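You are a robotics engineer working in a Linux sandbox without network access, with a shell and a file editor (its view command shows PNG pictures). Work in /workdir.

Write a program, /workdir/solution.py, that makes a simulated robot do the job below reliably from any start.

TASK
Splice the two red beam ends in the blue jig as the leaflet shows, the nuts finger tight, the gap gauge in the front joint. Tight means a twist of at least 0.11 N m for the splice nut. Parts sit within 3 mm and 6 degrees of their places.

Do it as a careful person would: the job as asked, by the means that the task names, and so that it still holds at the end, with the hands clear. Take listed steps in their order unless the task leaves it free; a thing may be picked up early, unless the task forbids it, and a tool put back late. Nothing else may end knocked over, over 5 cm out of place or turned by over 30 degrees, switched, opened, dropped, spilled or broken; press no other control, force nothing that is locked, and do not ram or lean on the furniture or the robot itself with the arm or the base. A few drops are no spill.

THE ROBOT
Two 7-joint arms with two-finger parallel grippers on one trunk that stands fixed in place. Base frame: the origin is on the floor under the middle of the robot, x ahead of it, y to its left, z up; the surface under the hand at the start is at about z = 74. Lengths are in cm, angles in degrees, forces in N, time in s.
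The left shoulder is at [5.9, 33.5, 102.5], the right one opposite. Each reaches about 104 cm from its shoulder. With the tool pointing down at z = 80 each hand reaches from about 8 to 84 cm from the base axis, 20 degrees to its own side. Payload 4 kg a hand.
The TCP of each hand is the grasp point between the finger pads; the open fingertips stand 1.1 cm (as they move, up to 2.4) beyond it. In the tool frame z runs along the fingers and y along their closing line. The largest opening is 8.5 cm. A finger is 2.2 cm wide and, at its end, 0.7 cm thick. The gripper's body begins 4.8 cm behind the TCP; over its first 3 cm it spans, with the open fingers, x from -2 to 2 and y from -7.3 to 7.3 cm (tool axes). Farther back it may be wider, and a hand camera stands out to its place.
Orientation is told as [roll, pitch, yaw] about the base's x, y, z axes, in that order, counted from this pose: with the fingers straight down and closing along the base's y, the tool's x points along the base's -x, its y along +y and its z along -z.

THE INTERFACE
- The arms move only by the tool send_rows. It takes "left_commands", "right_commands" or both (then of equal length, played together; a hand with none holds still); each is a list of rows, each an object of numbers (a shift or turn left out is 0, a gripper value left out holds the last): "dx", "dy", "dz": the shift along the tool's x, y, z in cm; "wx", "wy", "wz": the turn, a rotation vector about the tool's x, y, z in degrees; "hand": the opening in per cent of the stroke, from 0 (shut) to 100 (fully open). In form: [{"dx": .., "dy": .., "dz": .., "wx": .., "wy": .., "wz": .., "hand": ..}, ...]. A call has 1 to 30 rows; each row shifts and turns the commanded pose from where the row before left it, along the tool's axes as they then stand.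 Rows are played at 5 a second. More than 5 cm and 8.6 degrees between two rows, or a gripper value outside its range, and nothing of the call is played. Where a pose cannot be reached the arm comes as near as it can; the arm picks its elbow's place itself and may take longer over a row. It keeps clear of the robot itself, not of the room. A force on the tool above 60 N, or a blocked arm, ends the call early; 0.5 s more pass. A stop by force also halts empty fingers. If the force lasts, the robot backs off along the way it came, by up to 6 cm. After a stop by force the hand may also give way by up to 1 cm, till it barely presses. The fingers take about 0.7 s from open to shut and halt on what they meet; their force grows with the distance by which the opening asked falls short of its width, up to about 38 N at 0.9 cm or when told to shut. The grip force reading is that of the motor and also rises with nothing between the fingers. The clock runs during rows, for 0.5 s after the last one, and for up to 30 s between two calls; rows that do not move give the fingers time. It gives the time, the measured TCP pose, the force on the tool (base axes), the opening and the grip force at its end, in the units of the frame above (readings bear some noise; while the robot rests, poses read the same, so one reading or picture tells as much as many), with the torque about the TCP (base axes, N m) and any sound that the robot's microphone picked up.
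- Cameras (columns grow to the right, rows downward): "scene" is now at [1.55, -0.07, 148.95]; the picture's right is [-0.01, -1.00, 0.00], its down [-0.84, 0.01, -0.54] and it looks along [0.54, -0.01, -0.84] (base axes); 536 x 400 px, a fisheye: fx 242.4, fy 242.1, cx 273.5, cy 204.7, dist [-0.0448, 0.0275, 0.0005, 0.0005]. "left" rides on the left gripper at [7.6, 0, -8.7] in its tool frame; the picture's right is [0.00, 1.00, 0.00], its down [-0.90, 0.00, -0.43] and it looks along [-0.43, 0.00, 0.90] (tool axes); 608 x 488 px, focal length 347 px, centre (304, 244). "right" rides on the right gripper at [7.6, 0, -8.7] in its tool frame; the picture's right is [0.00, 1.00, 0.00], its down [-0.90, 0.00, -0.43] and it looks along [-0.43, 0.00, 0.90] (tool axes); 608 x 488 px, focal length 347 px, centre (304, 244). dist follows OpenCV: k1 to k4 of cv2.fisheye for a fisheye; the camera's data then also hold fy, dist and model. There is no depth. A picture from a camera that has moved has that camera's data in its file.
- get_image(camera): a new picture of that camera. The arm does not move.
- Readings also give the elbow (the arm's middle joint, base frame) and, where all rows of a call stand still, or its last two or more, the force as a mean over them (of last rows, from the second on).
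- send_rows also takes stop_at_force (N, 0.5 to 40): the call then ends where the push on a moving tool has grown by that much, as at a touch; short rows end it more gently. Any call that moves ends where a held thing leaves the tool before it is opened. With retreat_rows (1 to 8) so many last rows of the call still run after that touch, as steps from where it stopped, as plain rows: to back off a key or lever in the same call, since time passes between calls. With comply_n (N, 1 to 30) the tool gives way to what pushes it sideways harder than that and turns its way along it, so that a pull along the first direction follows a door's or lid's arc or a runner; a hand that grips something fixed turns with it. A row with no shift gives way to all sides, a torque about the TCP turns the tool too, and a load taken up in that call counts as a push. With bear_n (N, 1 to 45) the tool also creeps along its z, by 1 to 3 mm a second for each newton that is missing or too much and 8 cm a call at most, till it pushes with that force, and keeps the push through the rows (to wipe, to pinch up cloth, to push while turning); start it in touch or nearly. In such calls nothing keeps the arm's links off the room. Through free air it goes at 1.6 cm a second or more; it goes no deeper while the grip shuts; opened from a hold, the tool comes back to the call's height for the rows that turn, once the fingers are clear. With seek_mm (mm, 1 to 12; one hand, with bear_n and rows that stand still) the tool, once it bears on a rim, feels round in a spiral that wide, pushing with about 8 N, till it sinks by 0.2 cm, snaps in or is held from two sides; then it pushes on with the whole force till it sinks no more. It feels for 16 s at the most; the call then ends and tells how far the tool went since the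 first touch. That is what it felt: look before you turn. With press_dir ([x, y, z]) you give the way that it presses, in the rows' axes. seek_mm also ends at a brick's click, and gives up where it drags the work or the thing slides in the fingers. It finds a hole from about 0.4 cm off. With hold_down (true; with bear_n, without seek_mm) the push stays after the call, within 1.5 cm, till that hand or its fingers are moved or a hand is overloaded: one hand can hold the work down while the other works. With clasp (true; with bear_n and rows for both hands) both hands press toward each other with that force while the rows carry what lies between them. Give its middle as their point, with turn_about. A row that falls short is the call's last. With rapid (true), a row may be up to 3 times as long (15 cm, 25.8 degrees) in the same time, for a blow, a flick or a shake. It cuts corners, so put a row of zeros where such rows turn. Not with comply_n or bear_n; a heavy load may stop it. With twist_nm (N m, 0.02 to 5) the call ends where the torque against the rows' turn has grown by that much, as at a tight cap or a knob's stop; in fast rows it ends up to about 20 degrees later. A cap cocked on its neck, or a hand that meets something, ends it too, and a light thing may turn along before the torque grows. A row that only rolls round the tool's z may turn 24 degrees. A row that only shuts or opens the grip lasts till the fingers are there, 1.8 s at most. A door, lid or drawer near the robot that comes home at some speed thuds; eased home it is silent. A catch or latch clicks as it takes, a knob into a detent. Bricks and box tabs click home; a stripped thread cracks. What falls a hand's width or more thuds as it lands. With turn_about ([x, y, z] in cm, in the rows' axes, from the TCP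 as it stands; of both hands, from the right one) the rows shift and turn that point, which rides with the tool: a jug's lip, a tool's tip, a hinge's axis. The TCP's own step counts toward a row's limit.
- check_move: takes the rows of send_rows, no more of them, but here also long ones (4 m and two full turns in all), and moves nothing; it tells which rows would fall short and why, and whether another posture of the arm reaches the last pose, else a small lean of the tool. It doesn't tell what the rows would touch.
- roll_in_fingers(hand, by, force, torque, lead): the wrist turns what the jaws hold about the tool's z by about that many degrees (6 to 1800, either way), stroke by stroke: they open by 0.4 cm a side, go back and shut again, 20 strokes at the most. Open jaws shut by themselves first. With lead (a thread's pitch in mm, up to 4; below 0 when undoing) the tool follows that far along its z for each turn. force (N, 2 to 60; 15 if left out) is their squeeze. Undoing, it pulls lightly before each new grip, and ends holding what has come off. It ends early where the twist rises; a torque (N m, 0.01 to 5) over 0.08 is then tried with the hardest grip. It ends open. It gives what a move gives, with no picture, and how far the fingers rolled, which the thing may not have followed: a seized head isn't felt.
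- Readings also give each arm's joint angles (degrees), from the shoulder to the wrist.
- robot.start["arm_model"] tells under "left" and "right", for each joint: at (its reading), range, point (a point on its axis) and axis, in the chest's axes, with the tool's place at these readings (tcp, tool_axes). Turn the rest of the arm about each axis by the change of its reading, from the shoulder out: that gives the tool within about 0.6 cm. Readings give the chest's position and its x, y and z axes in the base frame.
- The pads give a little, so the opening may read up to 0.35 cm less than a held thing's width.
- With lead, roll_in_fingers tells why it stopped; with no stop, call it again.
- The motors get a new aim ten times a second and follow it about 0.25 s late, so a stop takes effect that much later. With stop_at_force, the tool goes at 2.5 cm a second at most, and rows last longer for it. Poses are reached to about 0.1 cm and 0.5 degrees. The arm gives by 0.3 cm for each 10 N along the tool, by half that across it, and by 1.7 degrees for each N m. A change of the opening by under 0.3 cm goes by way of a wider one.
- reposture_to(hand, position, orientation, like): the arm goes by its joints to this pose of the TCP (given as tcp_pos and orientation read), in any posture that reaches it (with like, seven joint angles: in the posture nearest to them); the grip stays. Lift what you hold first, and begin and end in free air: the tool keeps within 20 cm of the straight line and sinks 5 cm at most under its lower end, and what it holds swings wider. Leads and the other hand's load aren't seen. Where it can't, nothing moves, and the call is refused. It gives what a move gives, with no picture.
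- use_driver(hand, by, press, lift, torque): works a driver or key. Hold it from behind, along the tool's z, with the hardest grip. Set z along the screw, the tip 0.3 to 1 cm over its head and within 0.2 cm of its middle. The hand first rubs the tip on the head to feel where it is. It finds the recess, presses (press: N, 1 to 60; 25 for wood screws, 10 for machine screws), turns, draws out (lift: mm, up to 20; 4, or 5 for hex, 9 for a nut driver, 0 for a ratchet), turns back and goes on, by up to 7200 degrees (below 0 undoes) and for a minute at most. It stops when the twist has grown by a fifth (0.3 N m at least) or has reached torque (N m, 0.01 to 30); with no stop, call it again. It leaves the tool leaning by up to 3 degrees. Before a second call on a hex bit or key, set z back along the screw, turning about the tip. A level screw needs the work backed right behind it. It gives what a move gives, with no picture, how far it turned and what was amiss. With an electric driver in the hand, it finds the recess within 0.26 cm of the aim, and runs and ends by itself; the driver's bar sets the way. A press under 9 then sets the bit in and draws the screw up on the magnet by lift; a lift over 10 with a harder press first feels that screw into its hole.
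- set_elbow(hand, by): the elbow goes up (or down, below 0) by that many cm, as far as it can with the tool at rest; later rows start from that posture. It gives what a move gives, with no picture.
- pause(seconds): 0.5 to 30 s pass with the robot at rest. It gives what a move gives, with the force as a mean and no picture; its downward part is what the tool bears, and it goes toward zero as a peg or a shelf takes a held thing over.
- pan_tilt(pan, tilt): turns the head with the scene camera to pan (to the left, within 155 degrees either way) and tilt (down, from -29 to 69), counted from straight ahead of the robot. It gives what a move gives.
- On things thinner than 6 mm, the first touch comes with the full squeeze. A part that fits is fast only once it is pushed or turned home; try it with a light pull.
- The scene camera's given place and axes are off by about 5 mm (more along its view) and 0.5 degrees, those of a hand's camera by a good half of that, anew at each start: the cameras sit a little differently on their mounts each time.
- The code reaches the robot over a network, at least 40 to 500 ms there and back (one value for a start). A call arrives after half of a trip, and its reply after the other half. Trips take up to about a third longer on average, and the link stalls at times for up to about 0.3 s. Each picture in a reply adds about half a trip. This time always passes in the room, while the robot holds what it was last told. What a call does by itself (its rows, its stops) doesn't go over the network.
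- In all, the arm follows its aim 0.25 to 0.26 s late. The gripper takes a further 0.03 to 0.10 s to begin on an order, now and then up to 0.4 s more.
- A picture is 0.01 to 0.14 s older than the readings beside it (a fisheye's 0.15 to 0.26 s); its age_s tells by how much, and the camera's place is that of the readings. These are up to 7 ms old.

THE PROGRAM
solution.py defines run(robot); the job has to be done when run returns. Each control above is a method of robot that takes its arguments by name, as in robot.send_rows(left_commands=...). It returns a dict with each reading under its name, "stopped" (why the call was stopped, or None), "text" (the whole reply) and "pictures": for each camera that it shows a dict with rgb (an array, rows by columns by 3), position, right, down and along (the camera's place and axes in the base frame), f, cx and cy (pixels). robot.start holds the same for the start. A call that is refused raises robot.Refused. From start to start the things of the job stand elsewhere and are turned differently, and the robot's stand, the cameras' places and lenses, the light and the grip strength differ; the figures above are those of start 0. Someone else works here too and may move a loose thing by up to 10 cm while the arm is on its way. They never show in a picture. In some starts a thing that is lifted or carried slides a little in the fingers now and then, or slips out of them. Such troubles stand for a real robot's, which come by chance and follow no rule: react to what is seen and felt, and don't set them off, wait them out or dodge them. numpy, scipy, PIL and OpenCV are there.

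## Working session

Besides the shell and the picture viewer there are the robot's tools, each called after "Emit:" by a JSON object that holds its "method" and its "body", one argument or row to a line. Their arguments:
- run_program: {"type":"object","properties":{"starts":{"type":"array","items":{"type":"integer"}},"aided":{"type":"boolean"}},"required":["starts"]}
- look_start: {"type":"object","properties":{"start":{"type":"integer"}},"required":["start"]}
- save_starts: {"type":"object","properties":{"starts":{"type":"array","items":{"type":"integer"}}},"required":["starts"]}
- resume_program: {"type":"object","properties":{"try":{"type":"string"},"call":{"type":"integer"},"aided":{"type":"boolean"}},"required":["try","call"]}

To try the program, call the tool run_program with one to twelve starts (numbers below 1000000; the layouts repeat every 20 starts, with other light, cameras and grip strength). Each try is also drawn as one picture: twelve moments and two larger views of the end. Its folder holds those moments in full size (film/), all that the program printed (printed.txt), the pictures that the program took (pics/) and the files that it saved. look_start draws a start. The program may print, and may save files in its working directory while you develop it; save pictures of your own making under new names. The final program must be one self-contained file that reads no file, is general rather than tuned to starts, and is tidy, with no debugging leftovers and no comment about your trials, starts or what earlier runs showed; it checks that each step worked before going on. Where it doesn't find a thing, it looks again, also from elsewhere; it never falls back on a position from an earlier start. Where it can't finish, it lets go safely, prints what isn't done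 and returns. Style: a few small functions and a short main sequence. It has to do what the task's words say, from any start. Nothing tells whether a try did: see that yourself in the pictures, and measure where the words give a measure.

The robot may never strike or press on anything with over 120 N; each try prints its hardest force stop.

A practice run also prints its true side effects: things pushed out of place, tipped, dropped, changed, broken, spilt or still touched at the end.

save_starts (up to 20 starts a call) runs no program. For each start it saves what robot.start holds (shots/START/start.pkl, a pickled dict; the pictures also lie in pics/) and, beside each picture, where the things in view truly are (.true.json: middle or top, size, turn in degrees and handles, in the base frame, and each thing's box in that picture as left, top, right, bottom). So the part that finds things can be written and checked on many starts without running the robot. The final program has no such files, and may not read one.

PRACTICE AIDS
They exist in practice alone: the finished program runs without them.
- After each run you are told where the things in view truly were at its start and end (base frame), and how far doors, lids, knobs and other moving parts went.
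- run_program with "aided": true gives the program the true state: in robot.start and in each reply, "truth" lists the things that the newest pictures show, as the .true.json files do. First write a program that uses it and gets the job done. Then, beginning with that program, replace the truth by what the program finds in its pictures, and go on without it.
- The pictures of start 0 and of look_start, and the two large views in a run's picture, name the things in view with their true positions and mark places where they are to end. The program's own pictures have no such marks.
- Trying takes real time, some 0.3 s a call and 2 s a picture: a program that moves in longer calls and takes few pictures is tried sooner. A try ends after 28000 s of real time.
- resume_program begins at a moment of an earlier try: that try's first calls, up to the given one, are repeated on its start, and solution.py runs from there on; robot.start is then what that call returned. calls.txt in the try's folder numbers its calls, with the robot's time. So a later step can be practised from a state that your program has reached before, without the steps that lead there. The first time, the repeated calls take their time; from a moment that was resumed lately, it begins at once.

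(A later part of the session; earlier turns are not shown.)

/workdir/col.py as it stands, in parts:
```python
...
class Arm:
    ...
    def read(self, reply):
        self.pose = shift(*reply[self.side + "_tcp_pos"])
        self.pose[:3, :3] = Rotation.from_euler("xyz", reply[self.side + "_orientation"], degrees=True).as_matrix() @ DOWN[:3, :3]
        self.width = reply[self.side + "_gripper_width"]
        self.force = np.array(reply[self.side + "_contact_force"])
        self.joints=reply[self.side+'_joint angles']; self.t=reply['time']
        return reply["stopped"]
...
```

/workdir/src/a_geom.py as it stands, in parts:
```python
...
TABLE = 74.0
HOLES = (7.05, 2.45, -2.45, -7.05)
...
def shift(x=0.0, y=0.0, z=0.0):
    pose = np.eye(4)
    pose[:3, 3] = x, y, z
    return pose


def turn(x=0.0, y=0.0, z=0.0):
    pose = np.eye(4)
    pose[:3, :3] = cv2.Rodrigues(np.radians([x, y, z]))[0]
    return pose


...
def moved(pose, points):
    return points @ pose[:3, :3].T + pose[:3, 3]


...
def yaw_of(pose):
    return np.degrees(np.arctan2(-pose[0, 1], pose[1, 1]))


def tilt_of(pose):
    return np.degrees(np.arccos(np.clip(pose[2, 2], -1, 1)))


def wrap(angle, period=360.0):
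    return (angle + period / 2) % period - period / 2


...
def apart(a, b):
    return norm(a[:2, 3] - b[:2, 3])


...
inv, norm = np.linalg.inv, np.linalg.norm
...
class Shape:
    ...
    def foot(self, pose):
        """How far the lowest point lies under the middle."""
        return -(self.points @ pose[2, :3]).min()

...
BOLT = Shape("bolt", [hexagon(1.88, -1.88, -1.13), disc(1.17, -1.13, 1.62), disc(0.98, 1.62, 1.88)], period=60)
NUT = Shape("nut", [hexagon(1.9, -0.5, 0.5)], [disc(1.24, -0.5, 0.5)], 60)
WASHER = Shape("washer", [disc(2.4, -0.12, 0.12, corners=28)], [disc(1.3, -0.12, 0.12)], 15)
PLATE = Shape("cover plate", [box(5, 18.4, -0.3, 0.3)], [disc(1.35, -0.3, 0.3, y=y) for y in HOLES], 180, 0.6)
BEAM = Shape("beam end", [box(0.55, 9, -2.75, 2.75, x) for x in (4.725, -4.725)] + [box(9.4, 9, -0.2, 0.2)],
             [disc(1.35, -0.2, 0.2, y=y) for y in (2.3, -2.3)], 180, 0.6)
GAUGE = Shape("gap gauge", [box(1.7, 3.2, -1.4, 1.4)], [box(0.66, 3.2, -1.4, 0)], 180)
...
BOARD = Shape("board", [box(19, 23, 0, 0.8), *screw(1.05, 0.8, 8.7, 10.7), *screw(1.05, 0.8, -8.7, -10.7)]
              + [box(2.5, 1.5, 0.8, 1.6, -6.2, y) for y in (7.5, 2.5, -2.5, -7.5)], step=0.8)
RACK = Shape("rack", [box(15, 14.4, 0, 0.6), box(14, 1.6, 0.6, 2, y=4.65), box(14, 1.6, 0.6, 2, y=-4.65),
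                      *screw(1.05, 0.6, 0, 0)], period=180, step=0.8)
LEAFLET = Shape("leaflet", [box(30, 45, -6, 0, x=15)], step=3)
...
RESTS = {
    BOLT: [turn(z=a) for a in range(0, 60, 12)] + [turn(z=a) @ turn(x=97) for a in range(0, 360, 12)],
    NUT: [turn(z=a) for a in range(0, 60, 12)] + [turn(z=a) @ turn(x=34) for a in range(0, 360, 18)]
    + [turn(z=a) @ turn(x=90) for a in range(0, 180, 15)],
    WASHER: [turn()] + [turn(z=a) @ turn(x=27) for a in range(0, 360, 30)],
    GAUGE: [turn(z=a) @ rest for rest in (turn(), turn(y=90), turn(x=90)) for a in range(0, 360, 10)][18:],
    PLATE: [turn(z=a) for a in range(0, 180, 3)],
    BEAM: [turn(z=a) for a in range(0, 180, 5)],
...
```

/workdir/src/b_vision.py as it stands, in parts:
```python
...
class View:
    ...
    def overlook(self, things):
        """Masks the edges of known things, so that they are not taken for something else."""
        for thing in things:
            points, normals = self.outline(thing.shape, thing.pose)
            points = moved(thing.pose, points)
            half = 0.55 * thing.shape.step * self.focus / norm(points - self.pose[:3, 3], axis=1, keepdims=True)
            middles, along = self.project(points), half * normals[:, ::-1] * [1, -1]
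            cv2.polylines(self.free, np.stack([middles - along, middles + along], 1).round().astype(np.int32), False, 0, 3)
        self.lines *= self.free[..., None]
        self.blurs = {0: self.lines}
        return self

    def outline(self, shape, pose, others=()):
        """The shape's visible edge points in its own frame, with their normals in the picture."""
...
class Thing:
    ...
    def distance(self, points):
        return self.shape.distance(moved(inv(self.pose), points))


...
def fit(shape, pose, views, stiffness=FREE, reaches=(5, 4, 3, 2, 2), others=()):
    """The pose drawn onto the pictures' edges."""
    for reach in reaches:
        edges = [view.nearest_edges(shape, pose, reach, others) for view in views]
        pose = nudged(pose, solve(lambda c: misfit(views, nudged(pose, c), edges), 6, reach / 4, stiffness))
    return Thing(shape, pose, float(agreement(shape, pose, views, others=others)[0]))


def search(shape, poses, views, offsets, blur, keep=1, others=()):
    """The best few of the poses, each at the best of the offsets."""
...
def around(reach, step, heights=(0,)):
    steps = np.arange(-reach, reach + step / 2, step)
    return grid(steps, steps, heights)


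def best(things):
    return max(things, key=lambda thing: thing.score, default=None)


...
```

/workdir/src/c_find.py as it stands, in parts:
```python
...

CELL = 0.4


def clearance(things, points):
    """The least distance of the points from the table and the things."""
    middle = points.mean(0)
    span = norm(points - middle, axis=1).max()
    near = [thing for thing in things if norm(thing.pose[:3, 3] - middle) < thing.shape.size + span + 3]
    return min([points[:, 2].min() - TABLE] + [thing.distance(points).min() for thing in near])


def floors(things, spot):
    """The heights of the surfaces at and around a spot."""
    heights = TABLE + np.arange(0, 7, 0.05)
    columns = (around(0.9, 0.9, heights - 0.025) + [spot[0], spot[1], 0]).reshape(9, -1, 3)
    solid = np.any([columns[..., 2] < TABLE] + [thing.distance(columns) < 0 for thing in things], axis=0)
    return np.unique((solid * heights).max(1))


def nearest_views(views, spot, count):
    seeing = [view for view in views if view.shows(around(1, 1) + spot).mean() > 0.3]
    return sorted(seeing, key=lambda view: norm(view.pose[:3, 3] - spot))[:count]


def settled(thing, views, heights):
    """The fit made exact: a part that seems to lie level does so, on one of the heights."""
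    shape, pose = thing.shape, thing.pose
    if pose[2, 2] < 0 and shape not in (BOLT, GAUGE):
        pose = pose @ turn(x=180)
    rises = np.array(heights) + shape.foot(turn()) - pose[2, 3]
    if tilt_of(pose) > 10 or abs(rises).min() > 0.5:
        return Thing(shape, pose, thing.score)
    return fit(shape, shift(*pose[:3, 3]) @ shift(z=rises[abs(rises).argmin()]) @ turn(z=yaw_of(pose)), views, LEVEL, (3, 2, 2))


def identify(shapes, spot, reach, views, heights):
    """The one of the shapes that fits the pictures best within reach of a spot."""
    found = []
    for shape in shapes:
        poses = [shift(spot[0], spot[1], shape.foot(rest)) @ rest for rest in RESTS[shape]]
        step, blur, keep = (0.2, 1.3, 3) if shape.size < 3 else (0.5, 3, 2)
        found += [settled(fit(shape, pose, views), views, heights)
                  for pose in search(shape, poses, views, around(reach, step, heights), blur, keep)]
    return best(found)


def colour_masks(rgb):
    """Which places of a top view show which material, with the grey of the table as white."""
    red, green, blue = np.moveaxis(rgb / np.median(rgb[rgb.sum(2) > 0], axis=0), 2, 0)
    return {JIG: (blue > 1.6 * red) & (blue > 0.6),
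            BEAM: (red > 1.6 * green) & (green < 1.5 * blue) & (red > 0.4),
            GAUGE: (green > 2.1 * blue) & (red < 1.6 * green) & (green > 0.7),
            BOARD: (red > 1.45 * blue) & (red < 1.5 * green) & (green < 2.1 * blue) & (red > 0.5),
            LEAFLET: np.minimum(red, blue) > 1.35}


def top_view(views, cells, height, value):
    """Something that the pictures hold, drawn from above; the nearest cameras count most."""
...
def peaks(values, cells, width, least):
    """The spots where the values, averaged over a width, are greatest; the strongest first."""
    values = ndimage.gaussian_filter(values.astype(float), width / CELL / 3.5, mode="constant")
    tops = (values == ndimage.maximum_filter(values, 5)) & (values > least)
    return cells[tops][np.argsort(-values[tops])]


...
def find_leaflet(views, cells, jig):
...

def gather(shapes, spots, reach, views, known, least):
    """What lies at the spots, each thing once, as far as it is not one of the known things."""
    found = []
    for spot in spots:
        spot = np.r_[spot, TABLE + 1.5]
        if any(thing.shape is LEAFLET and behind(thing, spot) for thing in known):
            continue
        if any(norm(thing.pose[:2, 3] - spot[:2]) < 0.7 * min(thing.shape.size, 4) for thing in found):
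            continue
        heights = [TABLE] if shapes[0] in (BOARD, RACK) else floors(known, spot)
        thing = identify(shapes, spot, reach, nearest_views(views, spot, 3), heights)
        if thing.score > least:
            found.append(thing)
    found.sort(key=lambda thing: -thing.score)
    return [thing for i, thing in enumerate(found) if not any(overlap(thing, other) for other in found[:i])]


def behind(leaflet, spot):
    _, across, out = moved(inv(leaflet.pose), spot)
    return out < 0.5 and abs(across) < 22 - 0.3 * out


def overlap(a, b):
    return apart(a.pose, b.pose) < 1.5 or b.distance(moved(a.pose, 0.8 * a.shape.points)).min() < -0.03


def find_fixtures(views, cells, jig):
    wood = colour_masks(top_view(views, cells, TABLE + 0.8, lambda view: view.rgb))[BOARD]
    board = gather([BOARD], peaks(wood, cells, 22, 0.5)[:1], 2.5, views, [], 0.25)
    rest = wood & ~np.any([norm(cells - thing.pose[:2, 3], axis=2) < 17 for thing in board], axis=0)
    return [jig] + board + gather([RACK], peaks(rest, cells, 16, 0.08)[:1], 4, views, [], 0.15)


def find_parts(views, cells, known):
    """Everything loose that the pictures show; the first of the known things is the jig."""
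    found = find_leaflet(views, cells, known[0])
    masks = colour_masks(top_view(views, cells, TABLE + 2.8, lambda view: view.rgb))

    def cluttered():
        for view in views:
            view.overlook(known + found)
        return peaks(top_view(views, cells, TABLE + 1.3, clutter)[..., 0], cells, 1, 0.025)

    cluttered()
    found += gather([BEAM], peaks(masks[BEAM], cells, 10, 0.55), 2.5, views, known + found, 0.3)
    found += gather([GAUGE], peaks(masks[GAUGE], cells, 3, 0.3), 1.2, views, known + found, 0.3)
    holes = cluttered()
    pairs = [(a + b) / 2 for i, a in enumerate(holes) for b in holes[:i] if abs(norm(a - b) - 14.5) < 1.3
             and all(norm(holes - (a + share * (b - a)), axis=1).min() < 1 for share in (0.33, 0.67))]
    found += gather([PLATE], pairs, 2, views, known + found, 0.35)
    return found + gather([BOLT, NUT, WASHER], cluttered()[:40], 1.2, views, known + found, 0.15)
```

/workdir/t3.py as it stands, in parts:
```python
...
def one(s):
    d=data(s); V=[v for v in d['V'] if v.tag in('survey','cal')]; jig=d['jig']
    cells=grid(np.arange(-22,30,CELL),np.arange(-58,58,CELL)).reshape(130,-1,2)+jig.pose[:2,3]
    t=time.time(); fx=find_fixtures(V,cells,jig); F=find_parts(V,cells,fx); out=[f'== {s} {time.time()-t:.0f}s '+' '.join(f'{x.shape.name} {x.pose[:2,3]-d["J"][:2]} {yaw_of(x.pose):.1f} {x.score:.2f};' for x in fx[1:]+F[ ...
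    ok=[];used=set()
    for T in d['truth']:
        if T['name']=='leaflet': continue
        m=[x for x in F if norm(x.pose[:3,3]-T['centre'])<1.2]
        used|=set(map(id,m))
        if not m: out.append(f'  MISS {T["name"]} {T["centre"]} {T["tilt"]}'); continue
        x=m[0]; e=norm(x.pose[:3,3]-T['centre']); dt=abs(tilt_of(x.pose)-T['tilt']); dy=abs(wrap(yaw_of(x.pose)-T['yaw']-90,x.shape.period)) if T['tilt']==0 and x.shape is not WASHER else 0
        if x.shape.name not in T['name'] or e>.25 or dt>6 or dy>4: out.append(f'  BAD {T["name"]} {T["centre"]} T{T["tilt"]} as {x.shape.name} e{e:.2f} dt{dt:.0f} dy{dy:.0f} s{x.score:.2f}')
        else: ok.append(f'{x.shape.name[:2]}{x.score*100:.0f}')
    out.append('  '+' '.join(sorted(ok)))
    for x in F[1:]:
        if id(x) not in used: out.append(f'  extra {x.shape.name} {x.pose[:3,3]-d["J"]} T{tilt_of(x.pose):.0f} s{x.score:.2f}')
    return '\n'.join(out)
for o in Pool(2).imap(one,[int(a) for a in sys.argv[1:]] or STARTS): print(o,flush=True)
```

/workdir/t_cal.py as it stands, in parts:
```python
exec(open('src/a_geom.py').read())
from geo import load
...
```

```bash
cd /workdir; python3 - <<'E'
s=open('src/c_find.py').read()
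s=s[:s.index('def gather(')]+'''def behind(leaflet, spot):
    _, across, out = moved(inv(leaflet.pose), spot)
    return out < 0.5 and abs(across) < 22 - 0.3 * out


def gather(shapes, spots, reach, views, known, least, most=99):
    """What lies at the spots, each thing once, as far as it is not one of the known things."""
    found = []
    for spot in spots:
        spot = np.r_[spot, TABLE + 1.5]
        taken = any(thing.distance(np.r_[spot[:2], thing.pose[2, 3]]) < 0.5 for thing in found if thing.score > SURE)
        if taken or any(behind(thing, spot) for thing in known if thing.shape is LEAFLET):
            continue
        thing = identify(shapes, spot, reach, nearest_views(views, spot, 3), known)
        rivals = [other for other in found if thing and overlap(thing, other)]
        if thing and thing.score > max([least] + [other.score for other in rivals]):
            found = [other for other in found if other not in rivals] + [thing]
        if sum(thing.score > SURE for thing in found) == most:
            break
    return sorted(found, key=lambda thing: -thing.score)[:most]


def overlap(a, b):
    return apart(a.pose, b.pose) < 1.5 or b.distance(moved(a.pose, 0.8 * a.shape.points)).min() < -0.03


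def find_things(views, cells, known):
    """Everything else that the pictures show; the first of the known things is the jig."""
    things = list(known)
    masks = colour_masks(top_view(views, cells, TABLE + 2, lambda view: view.rgb))

    def add(shapes, spots, reach, least, most=99):
        things.extend(gather(shapes, spots, reach, views, things, least, most))

    def cluttered(height):
        for view in views:
            view.overlook(things)
        return peaks(top_view(views, cells, TABLE + height, clutter)[..., 0], cells, 1, 0.025)[:45]

    things += find_leaflet(views, cells, known[0])
    if not any(thing.shape is BOARD for thing in known):
        add([BOARD], peaks(masks[BOARD], cells, 22, 0.5)[:1], 2.5, 0.25)
    add([BEAM], peaks(masks[BEAM], cells, 10, 0.5), 2.5, 0.3, 2)
    add([GAUGE], peaks(masks[GAUGE], cells, 3, 0.3), 1.4, 0.25, 1)
    add([PLATE], sorted(cluttered(2.3), key=lambda spot: -spot[1]), 1, 0.3, 2)
    if not any(thing.shape is RACK for thing in known):
        board = [norm(cells - thing.pose[:2, 3], axis=2) < 17 for thing in things if thing.shape is BOARD]
        add([RACK], peaks(masks[BOARD] & ~np.any(board, axis=0), cells, 16, 0.05)[:1], 5, 0.15)
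    add([BOLT, NUT, WASHER], cluttered(1.3), 1.2, 0.18)
    return things[len(known):]
'''
a=s.index('def identify('); b=s.index('def colour_masks')
s=s[:a]+'''def identify(shapes, spot, reach, views, known):
    """The one of the shapes that fits the pictures best within reach of a spot, resting on what is known."""
    screens = [thing for thing in known if thing.shape in (PLATE, BEAM) and norm(thing.pose[:3, 3] - spot) < 13]
    found = []
    for shape in shapes:
        heights = {BOARD: [TABLE], RACK: [TABLE], PLATE: [TABLE, TABLE + 1, TABLE + 2], BEAM: [TABLE, TABLE + 1]}.get(shape) or floors(known, spot)
        poses = [shift(spot[0], spot[1], shape.foot(rest)) @ rest for rest in RESTS[shape]]
        step, blur = (0.2, 1.3) if shape.size < 3 else (0.5, 3)
        for pose in search(shape, poses, views, around(reach, step, heights), blur, 3, screens):
            found.append(settled(fit(shape, pose, views, others=screens), views, heights, screens))
    return best(thing for thing in found if abs(clearance(known, moved(thing.pose, thing.shape.points))) < 0.28)


'''+s[b:]
s=s.replace('def settled(thing, views, heights):','def settled(thing, views, heights, others=()):').replace('LEVEL, (3, 2, 2))','LEVEL, (3, 2, 2), others)').replace('CELL = 0.4\n','CELL = 0.4\nSURE = 0.38\n')
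open('src/c_find.py','w').write(s)
s=open('src/b_vision.py').read()
s=s.replace('''            points = moved(thing.pose, points)
            half =''','''            if thing.shape is BOARD:
                bare = abs(points).max(1) > 8.4
                points, normals = points[bare], normals[bare]
            points = moved(thing.pose, points)
            half =''').replace('''        for thing in things:
            points, normals = self.outline(thing.shape, thing.pose)''','''        for thing in things:
            if thing.shape is LEAFLET:
                continue
            points, normals = self.outline(thing.shape, thing.pose)''')
open('src/b_vision.py','w').write(s)
s=open('t3.py').read()
s=s.replace("fx=find_fixtures(V,cells,jig); F=find_parts(V,cells,fx)","F=find_things(V,cells,[jig]); fx=[jig]+[x for x in F if x.shape in (BOARD,RACK)]; F=[x for x in F if x not in fx]")
open('t3.py','w').write(s)
E
export OMP_NUM_THREADS=1 OPENBLAS_NUM_THREADS=1; python3 t3.py
```

```text
== 1 15s board [ -4.99 -28.63] -0.1 0.52; leaflet [20.61 -2.59] -10.0 1.00;
  MISS cover plate [39.0, 22.0, 76.3] 0
  MISS cover plate [48.0, 22.0, 76.3] 0
  be55 be57 bo36 bo38 bo48 bo51 ga59 nu47 nu50 nu52 nu53 wa51 wa63 wa65 wa66
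  extra nut [-11.92  22.1    0.96] T84 s0.30
  extra nut [-12.58  26.32   1.24] T76 s0.29
  extra bolt [-11.46  20.02   0.86] T99 s0.28
  extra nut [-11.26 -27.3    2.68] T87 s0.22
  extra nut [-16.93  35.64   1.06] T90 s0.22
  extra nut [-7.52 18.26  1.04] T88 s0.21
  extra washer [-11.25 -31.31   1.57] T14 s0.20
== 3 14s board [ -4.95 -28.61] -0.0 0.52; rack [-11.46  27.06] -0.1 0.20; leaflet [16.28 -2.7 ] -0.0 1.00;
  MISS cover plate [39.0, 32.0, 76.3] 0
  MISS cover plate [48.0, 32.0, 76.3] 0
  be54 be56 bo35 bo36 bo38 bo40 ga55 nu43 nu52 nu52 nu59 wa60 wa64 wa65 wa66
  extra nut [-14.24  18.42   0.74] T88 s0.26
  extra nut [-15.9   29.68   2.16] T25 s0.24
  extra nut [-17.94  34.46   1.52] T89 s0.22
  extra nut [-5.02 18.43  0.89] T88 s0.22
  extra washer [-11.76 -31.21   1.63] T18 s0.20
  extra nut [ 9.04 14.5   1.02] T84 s0.19
  extra washer [-11.15 -25.97   1.72] T0 s0.19
  extra nut [-16.03  24.48   1.67] T89 s0.19
  extra bolt [-11.44  20.54   0.73] T102 s0.18
== 4 14s board [ -4.96 -28.58] -0.1 0.50; rack [-11.5   27.06] -0.3 0.18; leaflet [17.25 -7.98] -9.5 1.00;
  BAD splice washer [38.7, -31.0, 75.7] T0 as washer e0.18 dt10 dy0 s0.59
  MISS cover plate [34.0, 17.0, 76.3] 0
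  MISS cover plate [43.0, 17.0, 76.3] 0
  be58 be60 bo32 bo43 bo44 bo49 ga60 nu52 nu53 nu53 nu53 wa62 wa64 wa66
  extra nut [-17.94  20.09   1.84] T88 s0.32
  extra nut [20.81 11.55  2.96] T81 s0.30
  extra nut [-6.   18.39  1.02] T90 s0.24
  extra nut [-11.35  19.57   1.76] T90 s0.23
  extra washer [-11.21 -31.26   1.54] T19 s0.20
  extra nut [-14.33  17.29   0.82] T89 s0.19
== 8 17s board [ -4.89 -28.55] -0.1 0.51; leaflet [21.28  1.25] -8.5 1.00;
  MISS cover plate [34.0, 27.0, 76.3] 0
  MISS cover plate [43.0, 27.0, 76.3] 0
  be49 be52 bo26 bo32 bo41 bo49 ga56 nu52 nu53 nu55 wa60 wa63 wa63 wa65
  extra nut [ -5.27 -36.09   1.3 ] T0 s0.50
  extra nut [-11.75  20.07   1.1 ] T87 s0.33
  extra nut [-19.07  34.48   0.99] T85 s0.29
  extra nut [-8.62 29.38  1.27] T76 s0.24
  extra bolt [-11.46  33.83   0.77] T99 s0.23
  extra nut [-10.84  31.97   1.33] T84 s0.23
  extra nut [-11.95  22.19   1.07] T83 s0.22
  extra washer [-11.5   26.95   0.72] T39 s0.21
  extra bolt [-10.8  -35.87   2.2 ] T103 s0.20
  extra washer [-15.77  25.08   0.73] T21 s0.18
  extra nut [-7.68 17.34  1.01] T84 s0.18
== 12 16s board [ -4.9  -28.51] 0.0 0.51; rack [-11.48  27.2 ] -0.1 0.20; leaflet [22.23  4.22] -3.5 1.00;
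  MISS cover plate [49.0, 32.0, 76.3] 0
  MISS cover plate [58.0, 32.0, 76.3] 0
  be55 be55 bo37 bo39 bo41 bo41 ga53 nu49 nu50 nu51 nu54 wa60 wa61 wa64 wa64
  extra washer [ 6.02 19.77  0.7 ] T45 s0.29
  extra bolt [-10.68 -25.87   1.63] T103 s0.26
  extra nut [-19.01  34.75   1.85] T86 s0.21
  extra nut [-15.97  24.52   1.77] T87 s0.19
  extra nut [-11.11  19.8    1.33] T86 s0.19
  extra nut [-7.65 18.54  1.09] T87 s0.19
  extra bolt [-11.37  33.6    1.17] T86 s0.18
== 13 15s board [ -4.91 -28.5 ] 0.0 0.51; rack [-11.52  27.12] -0.2 0.20; leaflet [15.9   8.18] -0.0 1.00;
  MISS splice bolt [60.7, 1.1, 74.8] 97
  MISS cover plate [34.0, 32.0, 76.3] 0
  MISS cover plate [43.0, 32.0, 76.3] 0
  be51 be59 bo39 bo45 bo47 ga54 nu34 nu50 nu51 nu51 wa61 wa62 wa66 wa66
  extra nut [ 9.07 -3.82  1.01] T86 s0.32
  extra nut [-7.51 18.48  0.77] T87 s0.25
  extra nut [-5.05 18.39  1.09] T89 s0.22
  extra nut [-15.99  24.55   1.69] T89 s0.22
  extra washer [-11.18 -20.81   1.72] T17 s0.22
  extra nut [-14.32  17.48   1.  ] T87 s0.20
  extra washer [-11.43 -26.16   1.68] T23 s0.20
  extra nut [-16.89  17.34   1.07] T89 s0.20
  extra nut [-9.03 29.44  1.61] T87 s0.19
== 15 14s board [ -5.31 -28.58] -0.1 0.52; rack [-11.1  24.9] -0.0 0.16; leaflet [16.49  2.75] -0.5 1.00;
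  BAD splice washer [60.6, -39.7, 74.9] T0 as washer e0.20 dt10 dy0 s0.63
  MISS cover plate [49.0, 17.0, 76.3] 0
  MISS cover plate [58.2, 17.0, 76.3] 0
  BAD splice nut [65.0, -32.7, 75.3] T0 as nut e0.15 dt10 dy0 s0.60
  be55 be56 bo41 bo43 bo43 bo44 ga49 nu51 nu51 nu53 wa63 wa63 wa69
  extra nut [-13.01  27.54   2.  ] T79 s0.28
  extra washer [-16.1   29.28   2.12] T0 s0.26
  extra nut [-12.89  33.86   1.33] T79 s0.24
  extra washer [-10.24  22.13   1.53] T25 s0.21
  extra bolt [-11.09 -30.95   1.46] T97 s0.20
  extra nut [-16.    24.75   1.58] T19 s0.19
  extra washer [-11.6  -25.95   2.09] T30 s0.18
== 16 17s board [ -5.   -28.44] -0.0 0.51; leaflet [20.19  5.67] -2.5 1.00;
  MISS cover plate [50.6, 32.0, 76.3] 0
  MISS cover plate [58.0, 32.0, 76.3] 0
  be53 be56 bo44 bo45 bo48 bo48 ga53 nu49 nu52 nu53 nu53 wa55 wa62 wa63 wa63
  extra nut [-4.29 20.07  1.01] T79 s0.26
  extra nut [-18.52  33.07   1.03] T86 s0.25
  extra nut [-7.75 17.39  1.06] T87 s0.23
  extra bolt [-10.77 -30.77   1.53] T99 s0.22
  extra nut [-15.3   17.41   1.06] T87 s0.21
  extra nut [-11.23  29.11   1.09] T78 s0.21
  extra washer [-14.29  35.38   0.6 ] T34 s0.19
  extra washer [-10.38  20.07   0.8 ] T36 s0.18
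== 17 17s board [ -5.08 -28.42] 0.0 0.51; rack [-11.55  26.95] 0.2 0.16; leaflet [19.62  7.49] 0.5 1.00;
  MISS cover plate [39.0, 27.0, 76.3] 0
  MISS cover plate [48.0, 27.0, 76.3] 0
  be48 be54 bo27 bo34 bo42 bo46 ga58 nu48 nu49 nu51 nu54 wa58 wa61 wa61 wa63
  extra nut [-5.23 18.83  1.25] T82 s0.25
  extra washer [13.   57.06  0.73] T40 s0.24
  extra nut [-15.39  17.23   0.7 ] T89 s0.22
  extra nut [-19.13  34.83   1.49] T86 s0.22
  extra nut [-11.17 -27.13   2.49] T88 s0.21
  extra washer [-12.36  21.82   2.47] T28 s0.21
  extra nut [-16.    24.21   1.88] T83 s0.20
  extra nut [-7.92 18.24  0.78] T88 s0.20
  extra nut [-5.23 35.    1.76] T79 s0.19
  extra bolt [-11.55  29.31   1.52] T85 s0.19
== 18 17s board [ -5.11 -28.54] 0.0 0.51; leaflet [18.98 -1.33] 6.5 1.00;
  MISS cover plate [44.0, 37.0, 76.3] 0
  MISS cover plate [53.0, 37.0, 76.3] 0
  be57 be57 bo35 bo36 bo44 bo44 ga61 nu50 nu52 nu54 nu55 wa61 wa61 wa64 wa66
  extra nut [-11.09  22.12   1.13] T78 s0.25
  extra nut [-7.4  17.25  1.11] T87 s0.22
  extra nut [-16.67  17.27   1.02] T88 s0.20
  extra washer [-12.08  19.97   0.73] T23 s0.19
  extra washer [ 2.2  16.92  0.7 ] T42 s0.19
  extra nut [-5.58 17.34  0.89] T88 s0.19
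  extra bolt [-11.49  29.59   0.94] T90 s0.18
  extra nut [-11.11  33.9    1.27] T89 s0.18
== 19 14s board [ -5.11 -28.5 ] -0.0 0.48; rack [-10.96  24.84] 0.0 0.16; leaflet [11.21  1.24] -1.5 1.00;
  MISS cover plate [49.0, 17.0, 76.3] 0
  MISS cover plate [58.0, 17.0, 76.3] 0
  be57 be57 bo41 bo43 bo45 bo46 ga59 nu52 nu52 nu53 wa63 wa64 wa64 wa67
  extra nut [ -5.65 -23.9    1.3 ] T0 s0.52
  extra nut [-12.77  33.1    0.91] T81 s0.41
  extra washer [-16.03  29.4    2.5 ] T15 s0.32
  extra nut [-12.97  27.52   2.27] T77 s0.31
  extra nut [12.4  21.47  2.95] T88 s0.26
  extra nut [-12.31  21.92   1.6 ] T83 s0.25
  extra washer [-11.33 -31.17   1.64] T16 s0.20
  extra washer [-15.92  33.59   0.12] T0 s0.20
```

```bash
cd /workdir; python3 - <<'E'
s=open('src/a_geom.py').read()
s=s.replace("PLATE: [turn(z=a) for a in range(0, 180, 3)]","PLATE: [turn(z=a) @ shift(y=HOLES[1]) for a in range(0, 360, 4)]").replace("turn(z=a) @ turn(x=97) for","turn(z=a) @ shift(y=-0.6) @ turn(x=97) for")
open('src/a_geom.py','w').write(s)
s=open('src/c_find.py').read()
s=s.replace("for thing in found if abs(clearance(known, moved(thing.pose, thing.shape.points))) < 0.28)","for thing in found if thing.shape.size > 3\n                or abs(clearance(known, moved(thing.pose, thing.shape.points))) < 0.28)")
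s=s.replace('''    if tilt_of(pose) > 10 or abs(rises).min() > 0.5:
        return Thing(shape, pose, thing.score)
    return fit(shape, shift(*pose[:3, 3]) @ shift(z=rises[abs(rises).argmin()]) @ turn(z=yaw_of(pose)), views, LEVEL, (3, 2, 2), others)''','''    if tilt_of(pose) < 22 and abs(rises).min() < 0.5:
        level = shift(*pose[:3, 3]) @ shift(z=rises[abs(rises).argmin()]) @ turn(z=yaw_of(pose))
        level = fit(shape, level, views, LEVEL, (3, 2, 2), others)
        if level.score > thing.score - 0.04 or tilt_of(pose) * shape.size < 8:
            return Thing(shape, level.pose, max(level.score, thing.score) + 0.02)
    return Thing(shape, pose, thing.score)''').replace("cluttered(1.3), 1.2, 0.18","cluttered(1.3), 1.4, 0.18")
open('src/c_find.py','w').write(s)
s=open('t3.py').read()
s=s.replace("    return '\\n'.join(out)","""    C=[v for v in d['V'] if v.tag[0]=='close']
    for a,b in zip(C[::2],C[1::2]):
        x=identify([BOLT,NUT,WASHER],np.array(a.tag[2])+[.4,-.4,0],1.4,[a.overlook(fx),b.overlook(fx)],fx)
        out.append(f'  close {a.tag[1]} T{a.tag[4]}: '+(f'{x.shape.name} {x.pose[:3,3]-a.tag[2]} T{tilt_of(x.pose):.0f} dy{wrap(yaw_of(x.pose)-a.tag[3]-90,60):.0f} s{x.score:.2f}' if x else 'None'))
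    return '\\n'.join(out)""").replace("if id(x) not in used:","if id(x) not in used and x.score>.25:")
open('t3.py','w').write(s)
E
export OMP_NUM_THREADS=1 OPENBLAS_NUM_THREADS=1; python3 t3.py
```

```text
== 1 18s board [ -4.99 -28.63] -0.1 0.54; rack [-10.74  24.96] -0.0 0.15; leaflet [20.61 -2.59] -10.0 1.00;
  MISS cover plate [39.0, 22.0, 76.3] 0
  MISS cover plate [48.0, 22.0, 76.3] 0
  be58 be59 bo41 bo45 bo53 bo54 ga62 nu49 nu52 nu56 nu56 wa51 wa67 wa68 wa69
  extra cover plate [-15.88  31.56   2.3 ] T0 s0.39
  extra washer [-11.22 -25.99   1.72] T0 s0.28
  extra nut [-11.86  22.09   1.06] T84 s0.25
  close splice washer T35: washer [ 0.01 -0.13  0.11] T35 dy-26 s0.53
  close splice nut T0: nut [ 0.06 -0.13  0.  ] T0 dy2 s0.52
  close splice bolt T0: bolt [ 0.01 -0.15 -0.02] T0 dy2 s0.39
== 3 17s board [ -4.95 -28.61] -0.0 0.54; rack [-11.46  27.06] -0.1 0.27; leaflet [16.28 -2.7 ] -0.0 1.00;
  MISS cover plate [48.0, 32.0, 76.3] 0
  be56 be58 bo36 bo42 bo44 bo45 co60 ga57 nu43 nu52 nu56 nu62 wa60 wa68 wa68 wa71
  extra nut [28.47 23.71  1.1 ] T83 s0.31
  close splice bolt T97: bolt [ 0.11 -0.1   0.13] T96 dy-19 s0.42
  close splice washer T30: washer [ 0.11 -0.07  0.07] T30 dy25 s0.58
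  close splice nut T35: nut [ 0.16 -0.06 -0.13] T27 dy3 s0.53
  close splice nut T32: nut [ 0.03 -0.06  0.14] T34 dy6 s0.47
  close splice bolt T0: bolt [ 0.08 -0.06 -0.02] T0 dy1 s0.37
== 4 17s board [ -4.96 -28.58] -0.1 0.52; rack [-11.46  27.06] 0.2 0.24; leaflet [17.25 -7.98] -9.5 1.00;
  MISS cover plate [43.0, 17.0, 76.3] 0
  be60 be62 bo31 bo50 bo51 bo53 co69 ga62 nu54 nu55 nu55 nu56 wa65 wa65 wa68 wa69
  extra nut [20.81 11.55  2.96] T81 s0.30
  extra nut [-15.91  18.19   0.87] T80 s0.28
  close splice bolt T97: nut [-0.17 -0.09  0.32] T88 dy-6 s0.25
  close splice nut T0: nut [ 0.09 -0.06 -0.  ] T0 dy-0 s0.57
  close splice bolt T0: bolt [ 0.09 -0.05 -0.02] T0 dy3 s0.39
== 8 21s board [ -4.89 -28.55] -0.1 0.54; rack [-11.04  24.95] 1.2 0.15; leaflet [21.28  1.25] -8.5 1.00;
  MISS cover plate [34.0, 27.0, 76.3] 0
  MISS cover plate [43.0, 27.0, 76.3] 0
  be51 be54 bo26 bo32 bo46 bo53 ga58 nu55 nu55 nu58 wa62 wa67 wa67 wa70
  extra cover plate [-15.97  22.4    2.3 ] T0 s0.40
  extra nut [ -5.27 -36.09   1.3 ] T0 s0.52
  extra nut [-12.73  33.3    0.86] T85 s0.30
  extra nut [-19.06  34.4    1.05] T85 s0.28
  close splice bolt T97: nut [ 1.78 -0.2   0.1 ] T84 dy27 s0.30
  close splice bolt T97: nut [-0.08 -0.23  0.16] T88 dy-25 s0.17
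  close splice bolt T0: bolt [ 0.17 -0.05 -0.02] T0 dy1 s0.40
== 12 19s board [ -4.9  -28.51] 0.0 0.53; rack [-11.48  27.2 ] -0.1 0.28; leaflet [22.23  4.22] -3.5 1.00;
  MISS cover plate [58.0, 32.0, 76.3] 0
  be57 be58 bo42 bo43 bo44 bo45 co63 ga55 nu53 nu53 nu54 nu56 wa63 wa63 wa68 wa69
  extra bolt [-15.86  18.56   0.59] T97 s0.29
  extra washer [ 6.02 19.77  0.7 ] T45 s0.29
  extra bolt [-10.68 -25.87   1.66] T103 s0.26
  close splice bolt T0: bolt [ 0.16 -0.09 -0.02] T0 dy2 s0.42
== 13 18s board [ -4.91 -28.5 ] 0.0 0.54; rack [-11.52  27.11] -0.2 0.25; leaflet [15.9   8.18] -0.0 1.00;
  MISS splice bolt [60.7, 1.1, 74.8] 97
  MISS cover plate [34.0, 32.0, 76.3] 0
  MISS cover plate [43.0, 32.0, 76.3] 0
  be53 be61 bo45 bo50 bo50 ga57 nu34 nu52 nu53 nu53 wa67 wa67 wa68 wa69
  extra cover plate [-16.02  31.69   2.3 ] T0 s0.39
  extra nut [ 9.07 -3.82  1.01] T86 s0.32
  extra nut [-8.84 29.44  1.7 ] T79 s0.28
  extra nut [-8.84 33.61  1.71] T79 s0.27
  extra nut [-7.36 18.48  0.86] T88 s0.26
  extra nut [-12.04  19.96   0.84] T88 s0.25
  extra bolt [-10.72 -25.84   1.61] T102 s0.25
  close splice bolt T97: bolt [ 0.09 -0.02  0.17] T96 dy-22 s0.40
  close splice nut T35: nut [ 0.1  -0.05 -0.01] T36 dy-6 s0.42
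  close splice bolt T0: bolt [ 0.12  0.03 -0.02] T0 dy0 s0.45
== 15 16s board [ -5.31 -28.58] -0.1 0.56; rack [-11.1  24.9] -0.0 0.22; leaflet [16.49  2.75] -0.5 1.00;
  BAD splice washer [54.8, -31.2, 75.7] T15 as washer e0.13 dt15 dy0 s0.71
  MISS cover plate [58.2, 17.0, 76.3] 0
  BAD splice nut [65.0, -32.7, 75.3] T0 as nut e0.14 dt10 dy0 s0.60
  be57 be58 bo44 bo45 bo48 bo50 co65 ga51 nu53 nu54 nu57 wa65 wa67 wa69
  extra nut [ 6.12 15.79  1.29] T70 s0.30
  close splice washer T15: washer [-0.09 -0.07  0.04] T14 dy7 s0.58
  close splice nut T0: nut [-0.09 -0.08  0.  ] T0 dy-1 s0.48
  close splice bolt T0: bolt [-0.02 -0.06 -0.02] T0 dy0 s0.41
== 16 19s board [ -5.   -28.44] -0.0 0.53; leaflet [20.19  5.67] -2.5 1.00;
  MISS cover plate [58.0, 32.0, 76.3] 0
  be56 be58 bo48 bo50 bo50 bo52 co60 ga55 nu53 nu55 nu56 nu57 wa64 wa66 wa66 wa69
  extra nut [-18.41  31.81   1.16] T79 s0.34
  extra nut [-17.65  22.18   1.01] T80 s0.25
  extra nut [-12.58  26.38   0.95] T78 s0.25
  close splice bolt T0: bolt [ 0.03  0.02 -0.02] T0 dy1 s0.42
== 17 20s board [ -5.08 -28.42] 0.0 0.53; rack [-11.51  26.93] -0.2 0.24; leaflet [19.62  7.49] 0.5 1.00;
  MISS cover plate [39.0, 27.0, 76.3] 0
  MISS cover plate [48.0, 27.0, 76.3] 0
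  BAD splice nut [52.1, -22.5, 75.3] T0 as nut e0.17 dt8 dy0 s0.60
  be54 be56 bo27 bo40 bo45 bo49 ga61 nu48 nu52 nu55 wa61 wa64 wa67 wa67
  extra cover plate [-16.06  31.49   2.3 ] T0 s0.40
  extra nut [-7.72 18.23  0.98] T90 s0.28
  extra washer [-7.1  24.52  2.36] T22 s0.28
  extra nut [-5.22 18.82  1.32] T82 s0.27
  close splice bolt T97: nut [-0.4  -0.03  0.2 ] T87 dy-19 s0.27
  close splice washer T27: washer [-0.05  0.11  0.07] T27 dy-1 s0.60
  close splice nut T90: nut [-0.1   0.15 -0.07] T89 dy-13 s0.52
  close splice bolt T0: bolt [-0.05  0.14 -0.02] T0 dy1 s0.36
== 18 20s board [ -5.11 -28.54] 0.0 0.54; leaflet [18.98 -1.33] 6.5 1.00;
  MISS cover plate [44.0, 37.0, 76.3] 0
  MISS cover plate [53.0, 37.0, 76.3] 0
  be59 be59 bo37 bo41 bo46 bo47 ga63 nu53 nu54 nu56 nu57 wa61 wa63 wa69 wa70
  extra cover plate [-15.96  31.5    2.3 ] T0 s0.39
  extra nut [-11.09  22.12   1.13] T78 s0.25
  close splice washer T27: washer [-0.08  0.02  0.09] T27 dy29 s0.57
  close splice bolt T0: bolt [-0.08  0.03 -0.02] T0 dy3 s0.43
== 19 16s board [ -5.11 -28.5 ] -0.0 0.51; rack [-10.96  24.85] -0.0 0.20; leaflet [11.21  1.24] -1.5 1.00;
  MISS cover plate [49.0, 17.0, 76.3] 0
  MISS cover plate [58.0, 17.0, 76.3] 0
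  be59 be59 bo49 bo49 bo49 bo52 ga63 nu54 nu55 nu56 wa68 wa69 wa70 wa70
  extra cover plate [-16.06  31.51   2.3 ] T0 s0.38
  extra nut [ -5.65 -23.9    1.3 ] T0 s0.55
  extra nut [-10.37  26.1    1.72] T72 s0.38
  extra nut [12.4  21.47  2.95] T88 s0.26
  close splice bolt T0: bolt [-0.02  0.04 -0.02] T0 dy1 s0.44
```

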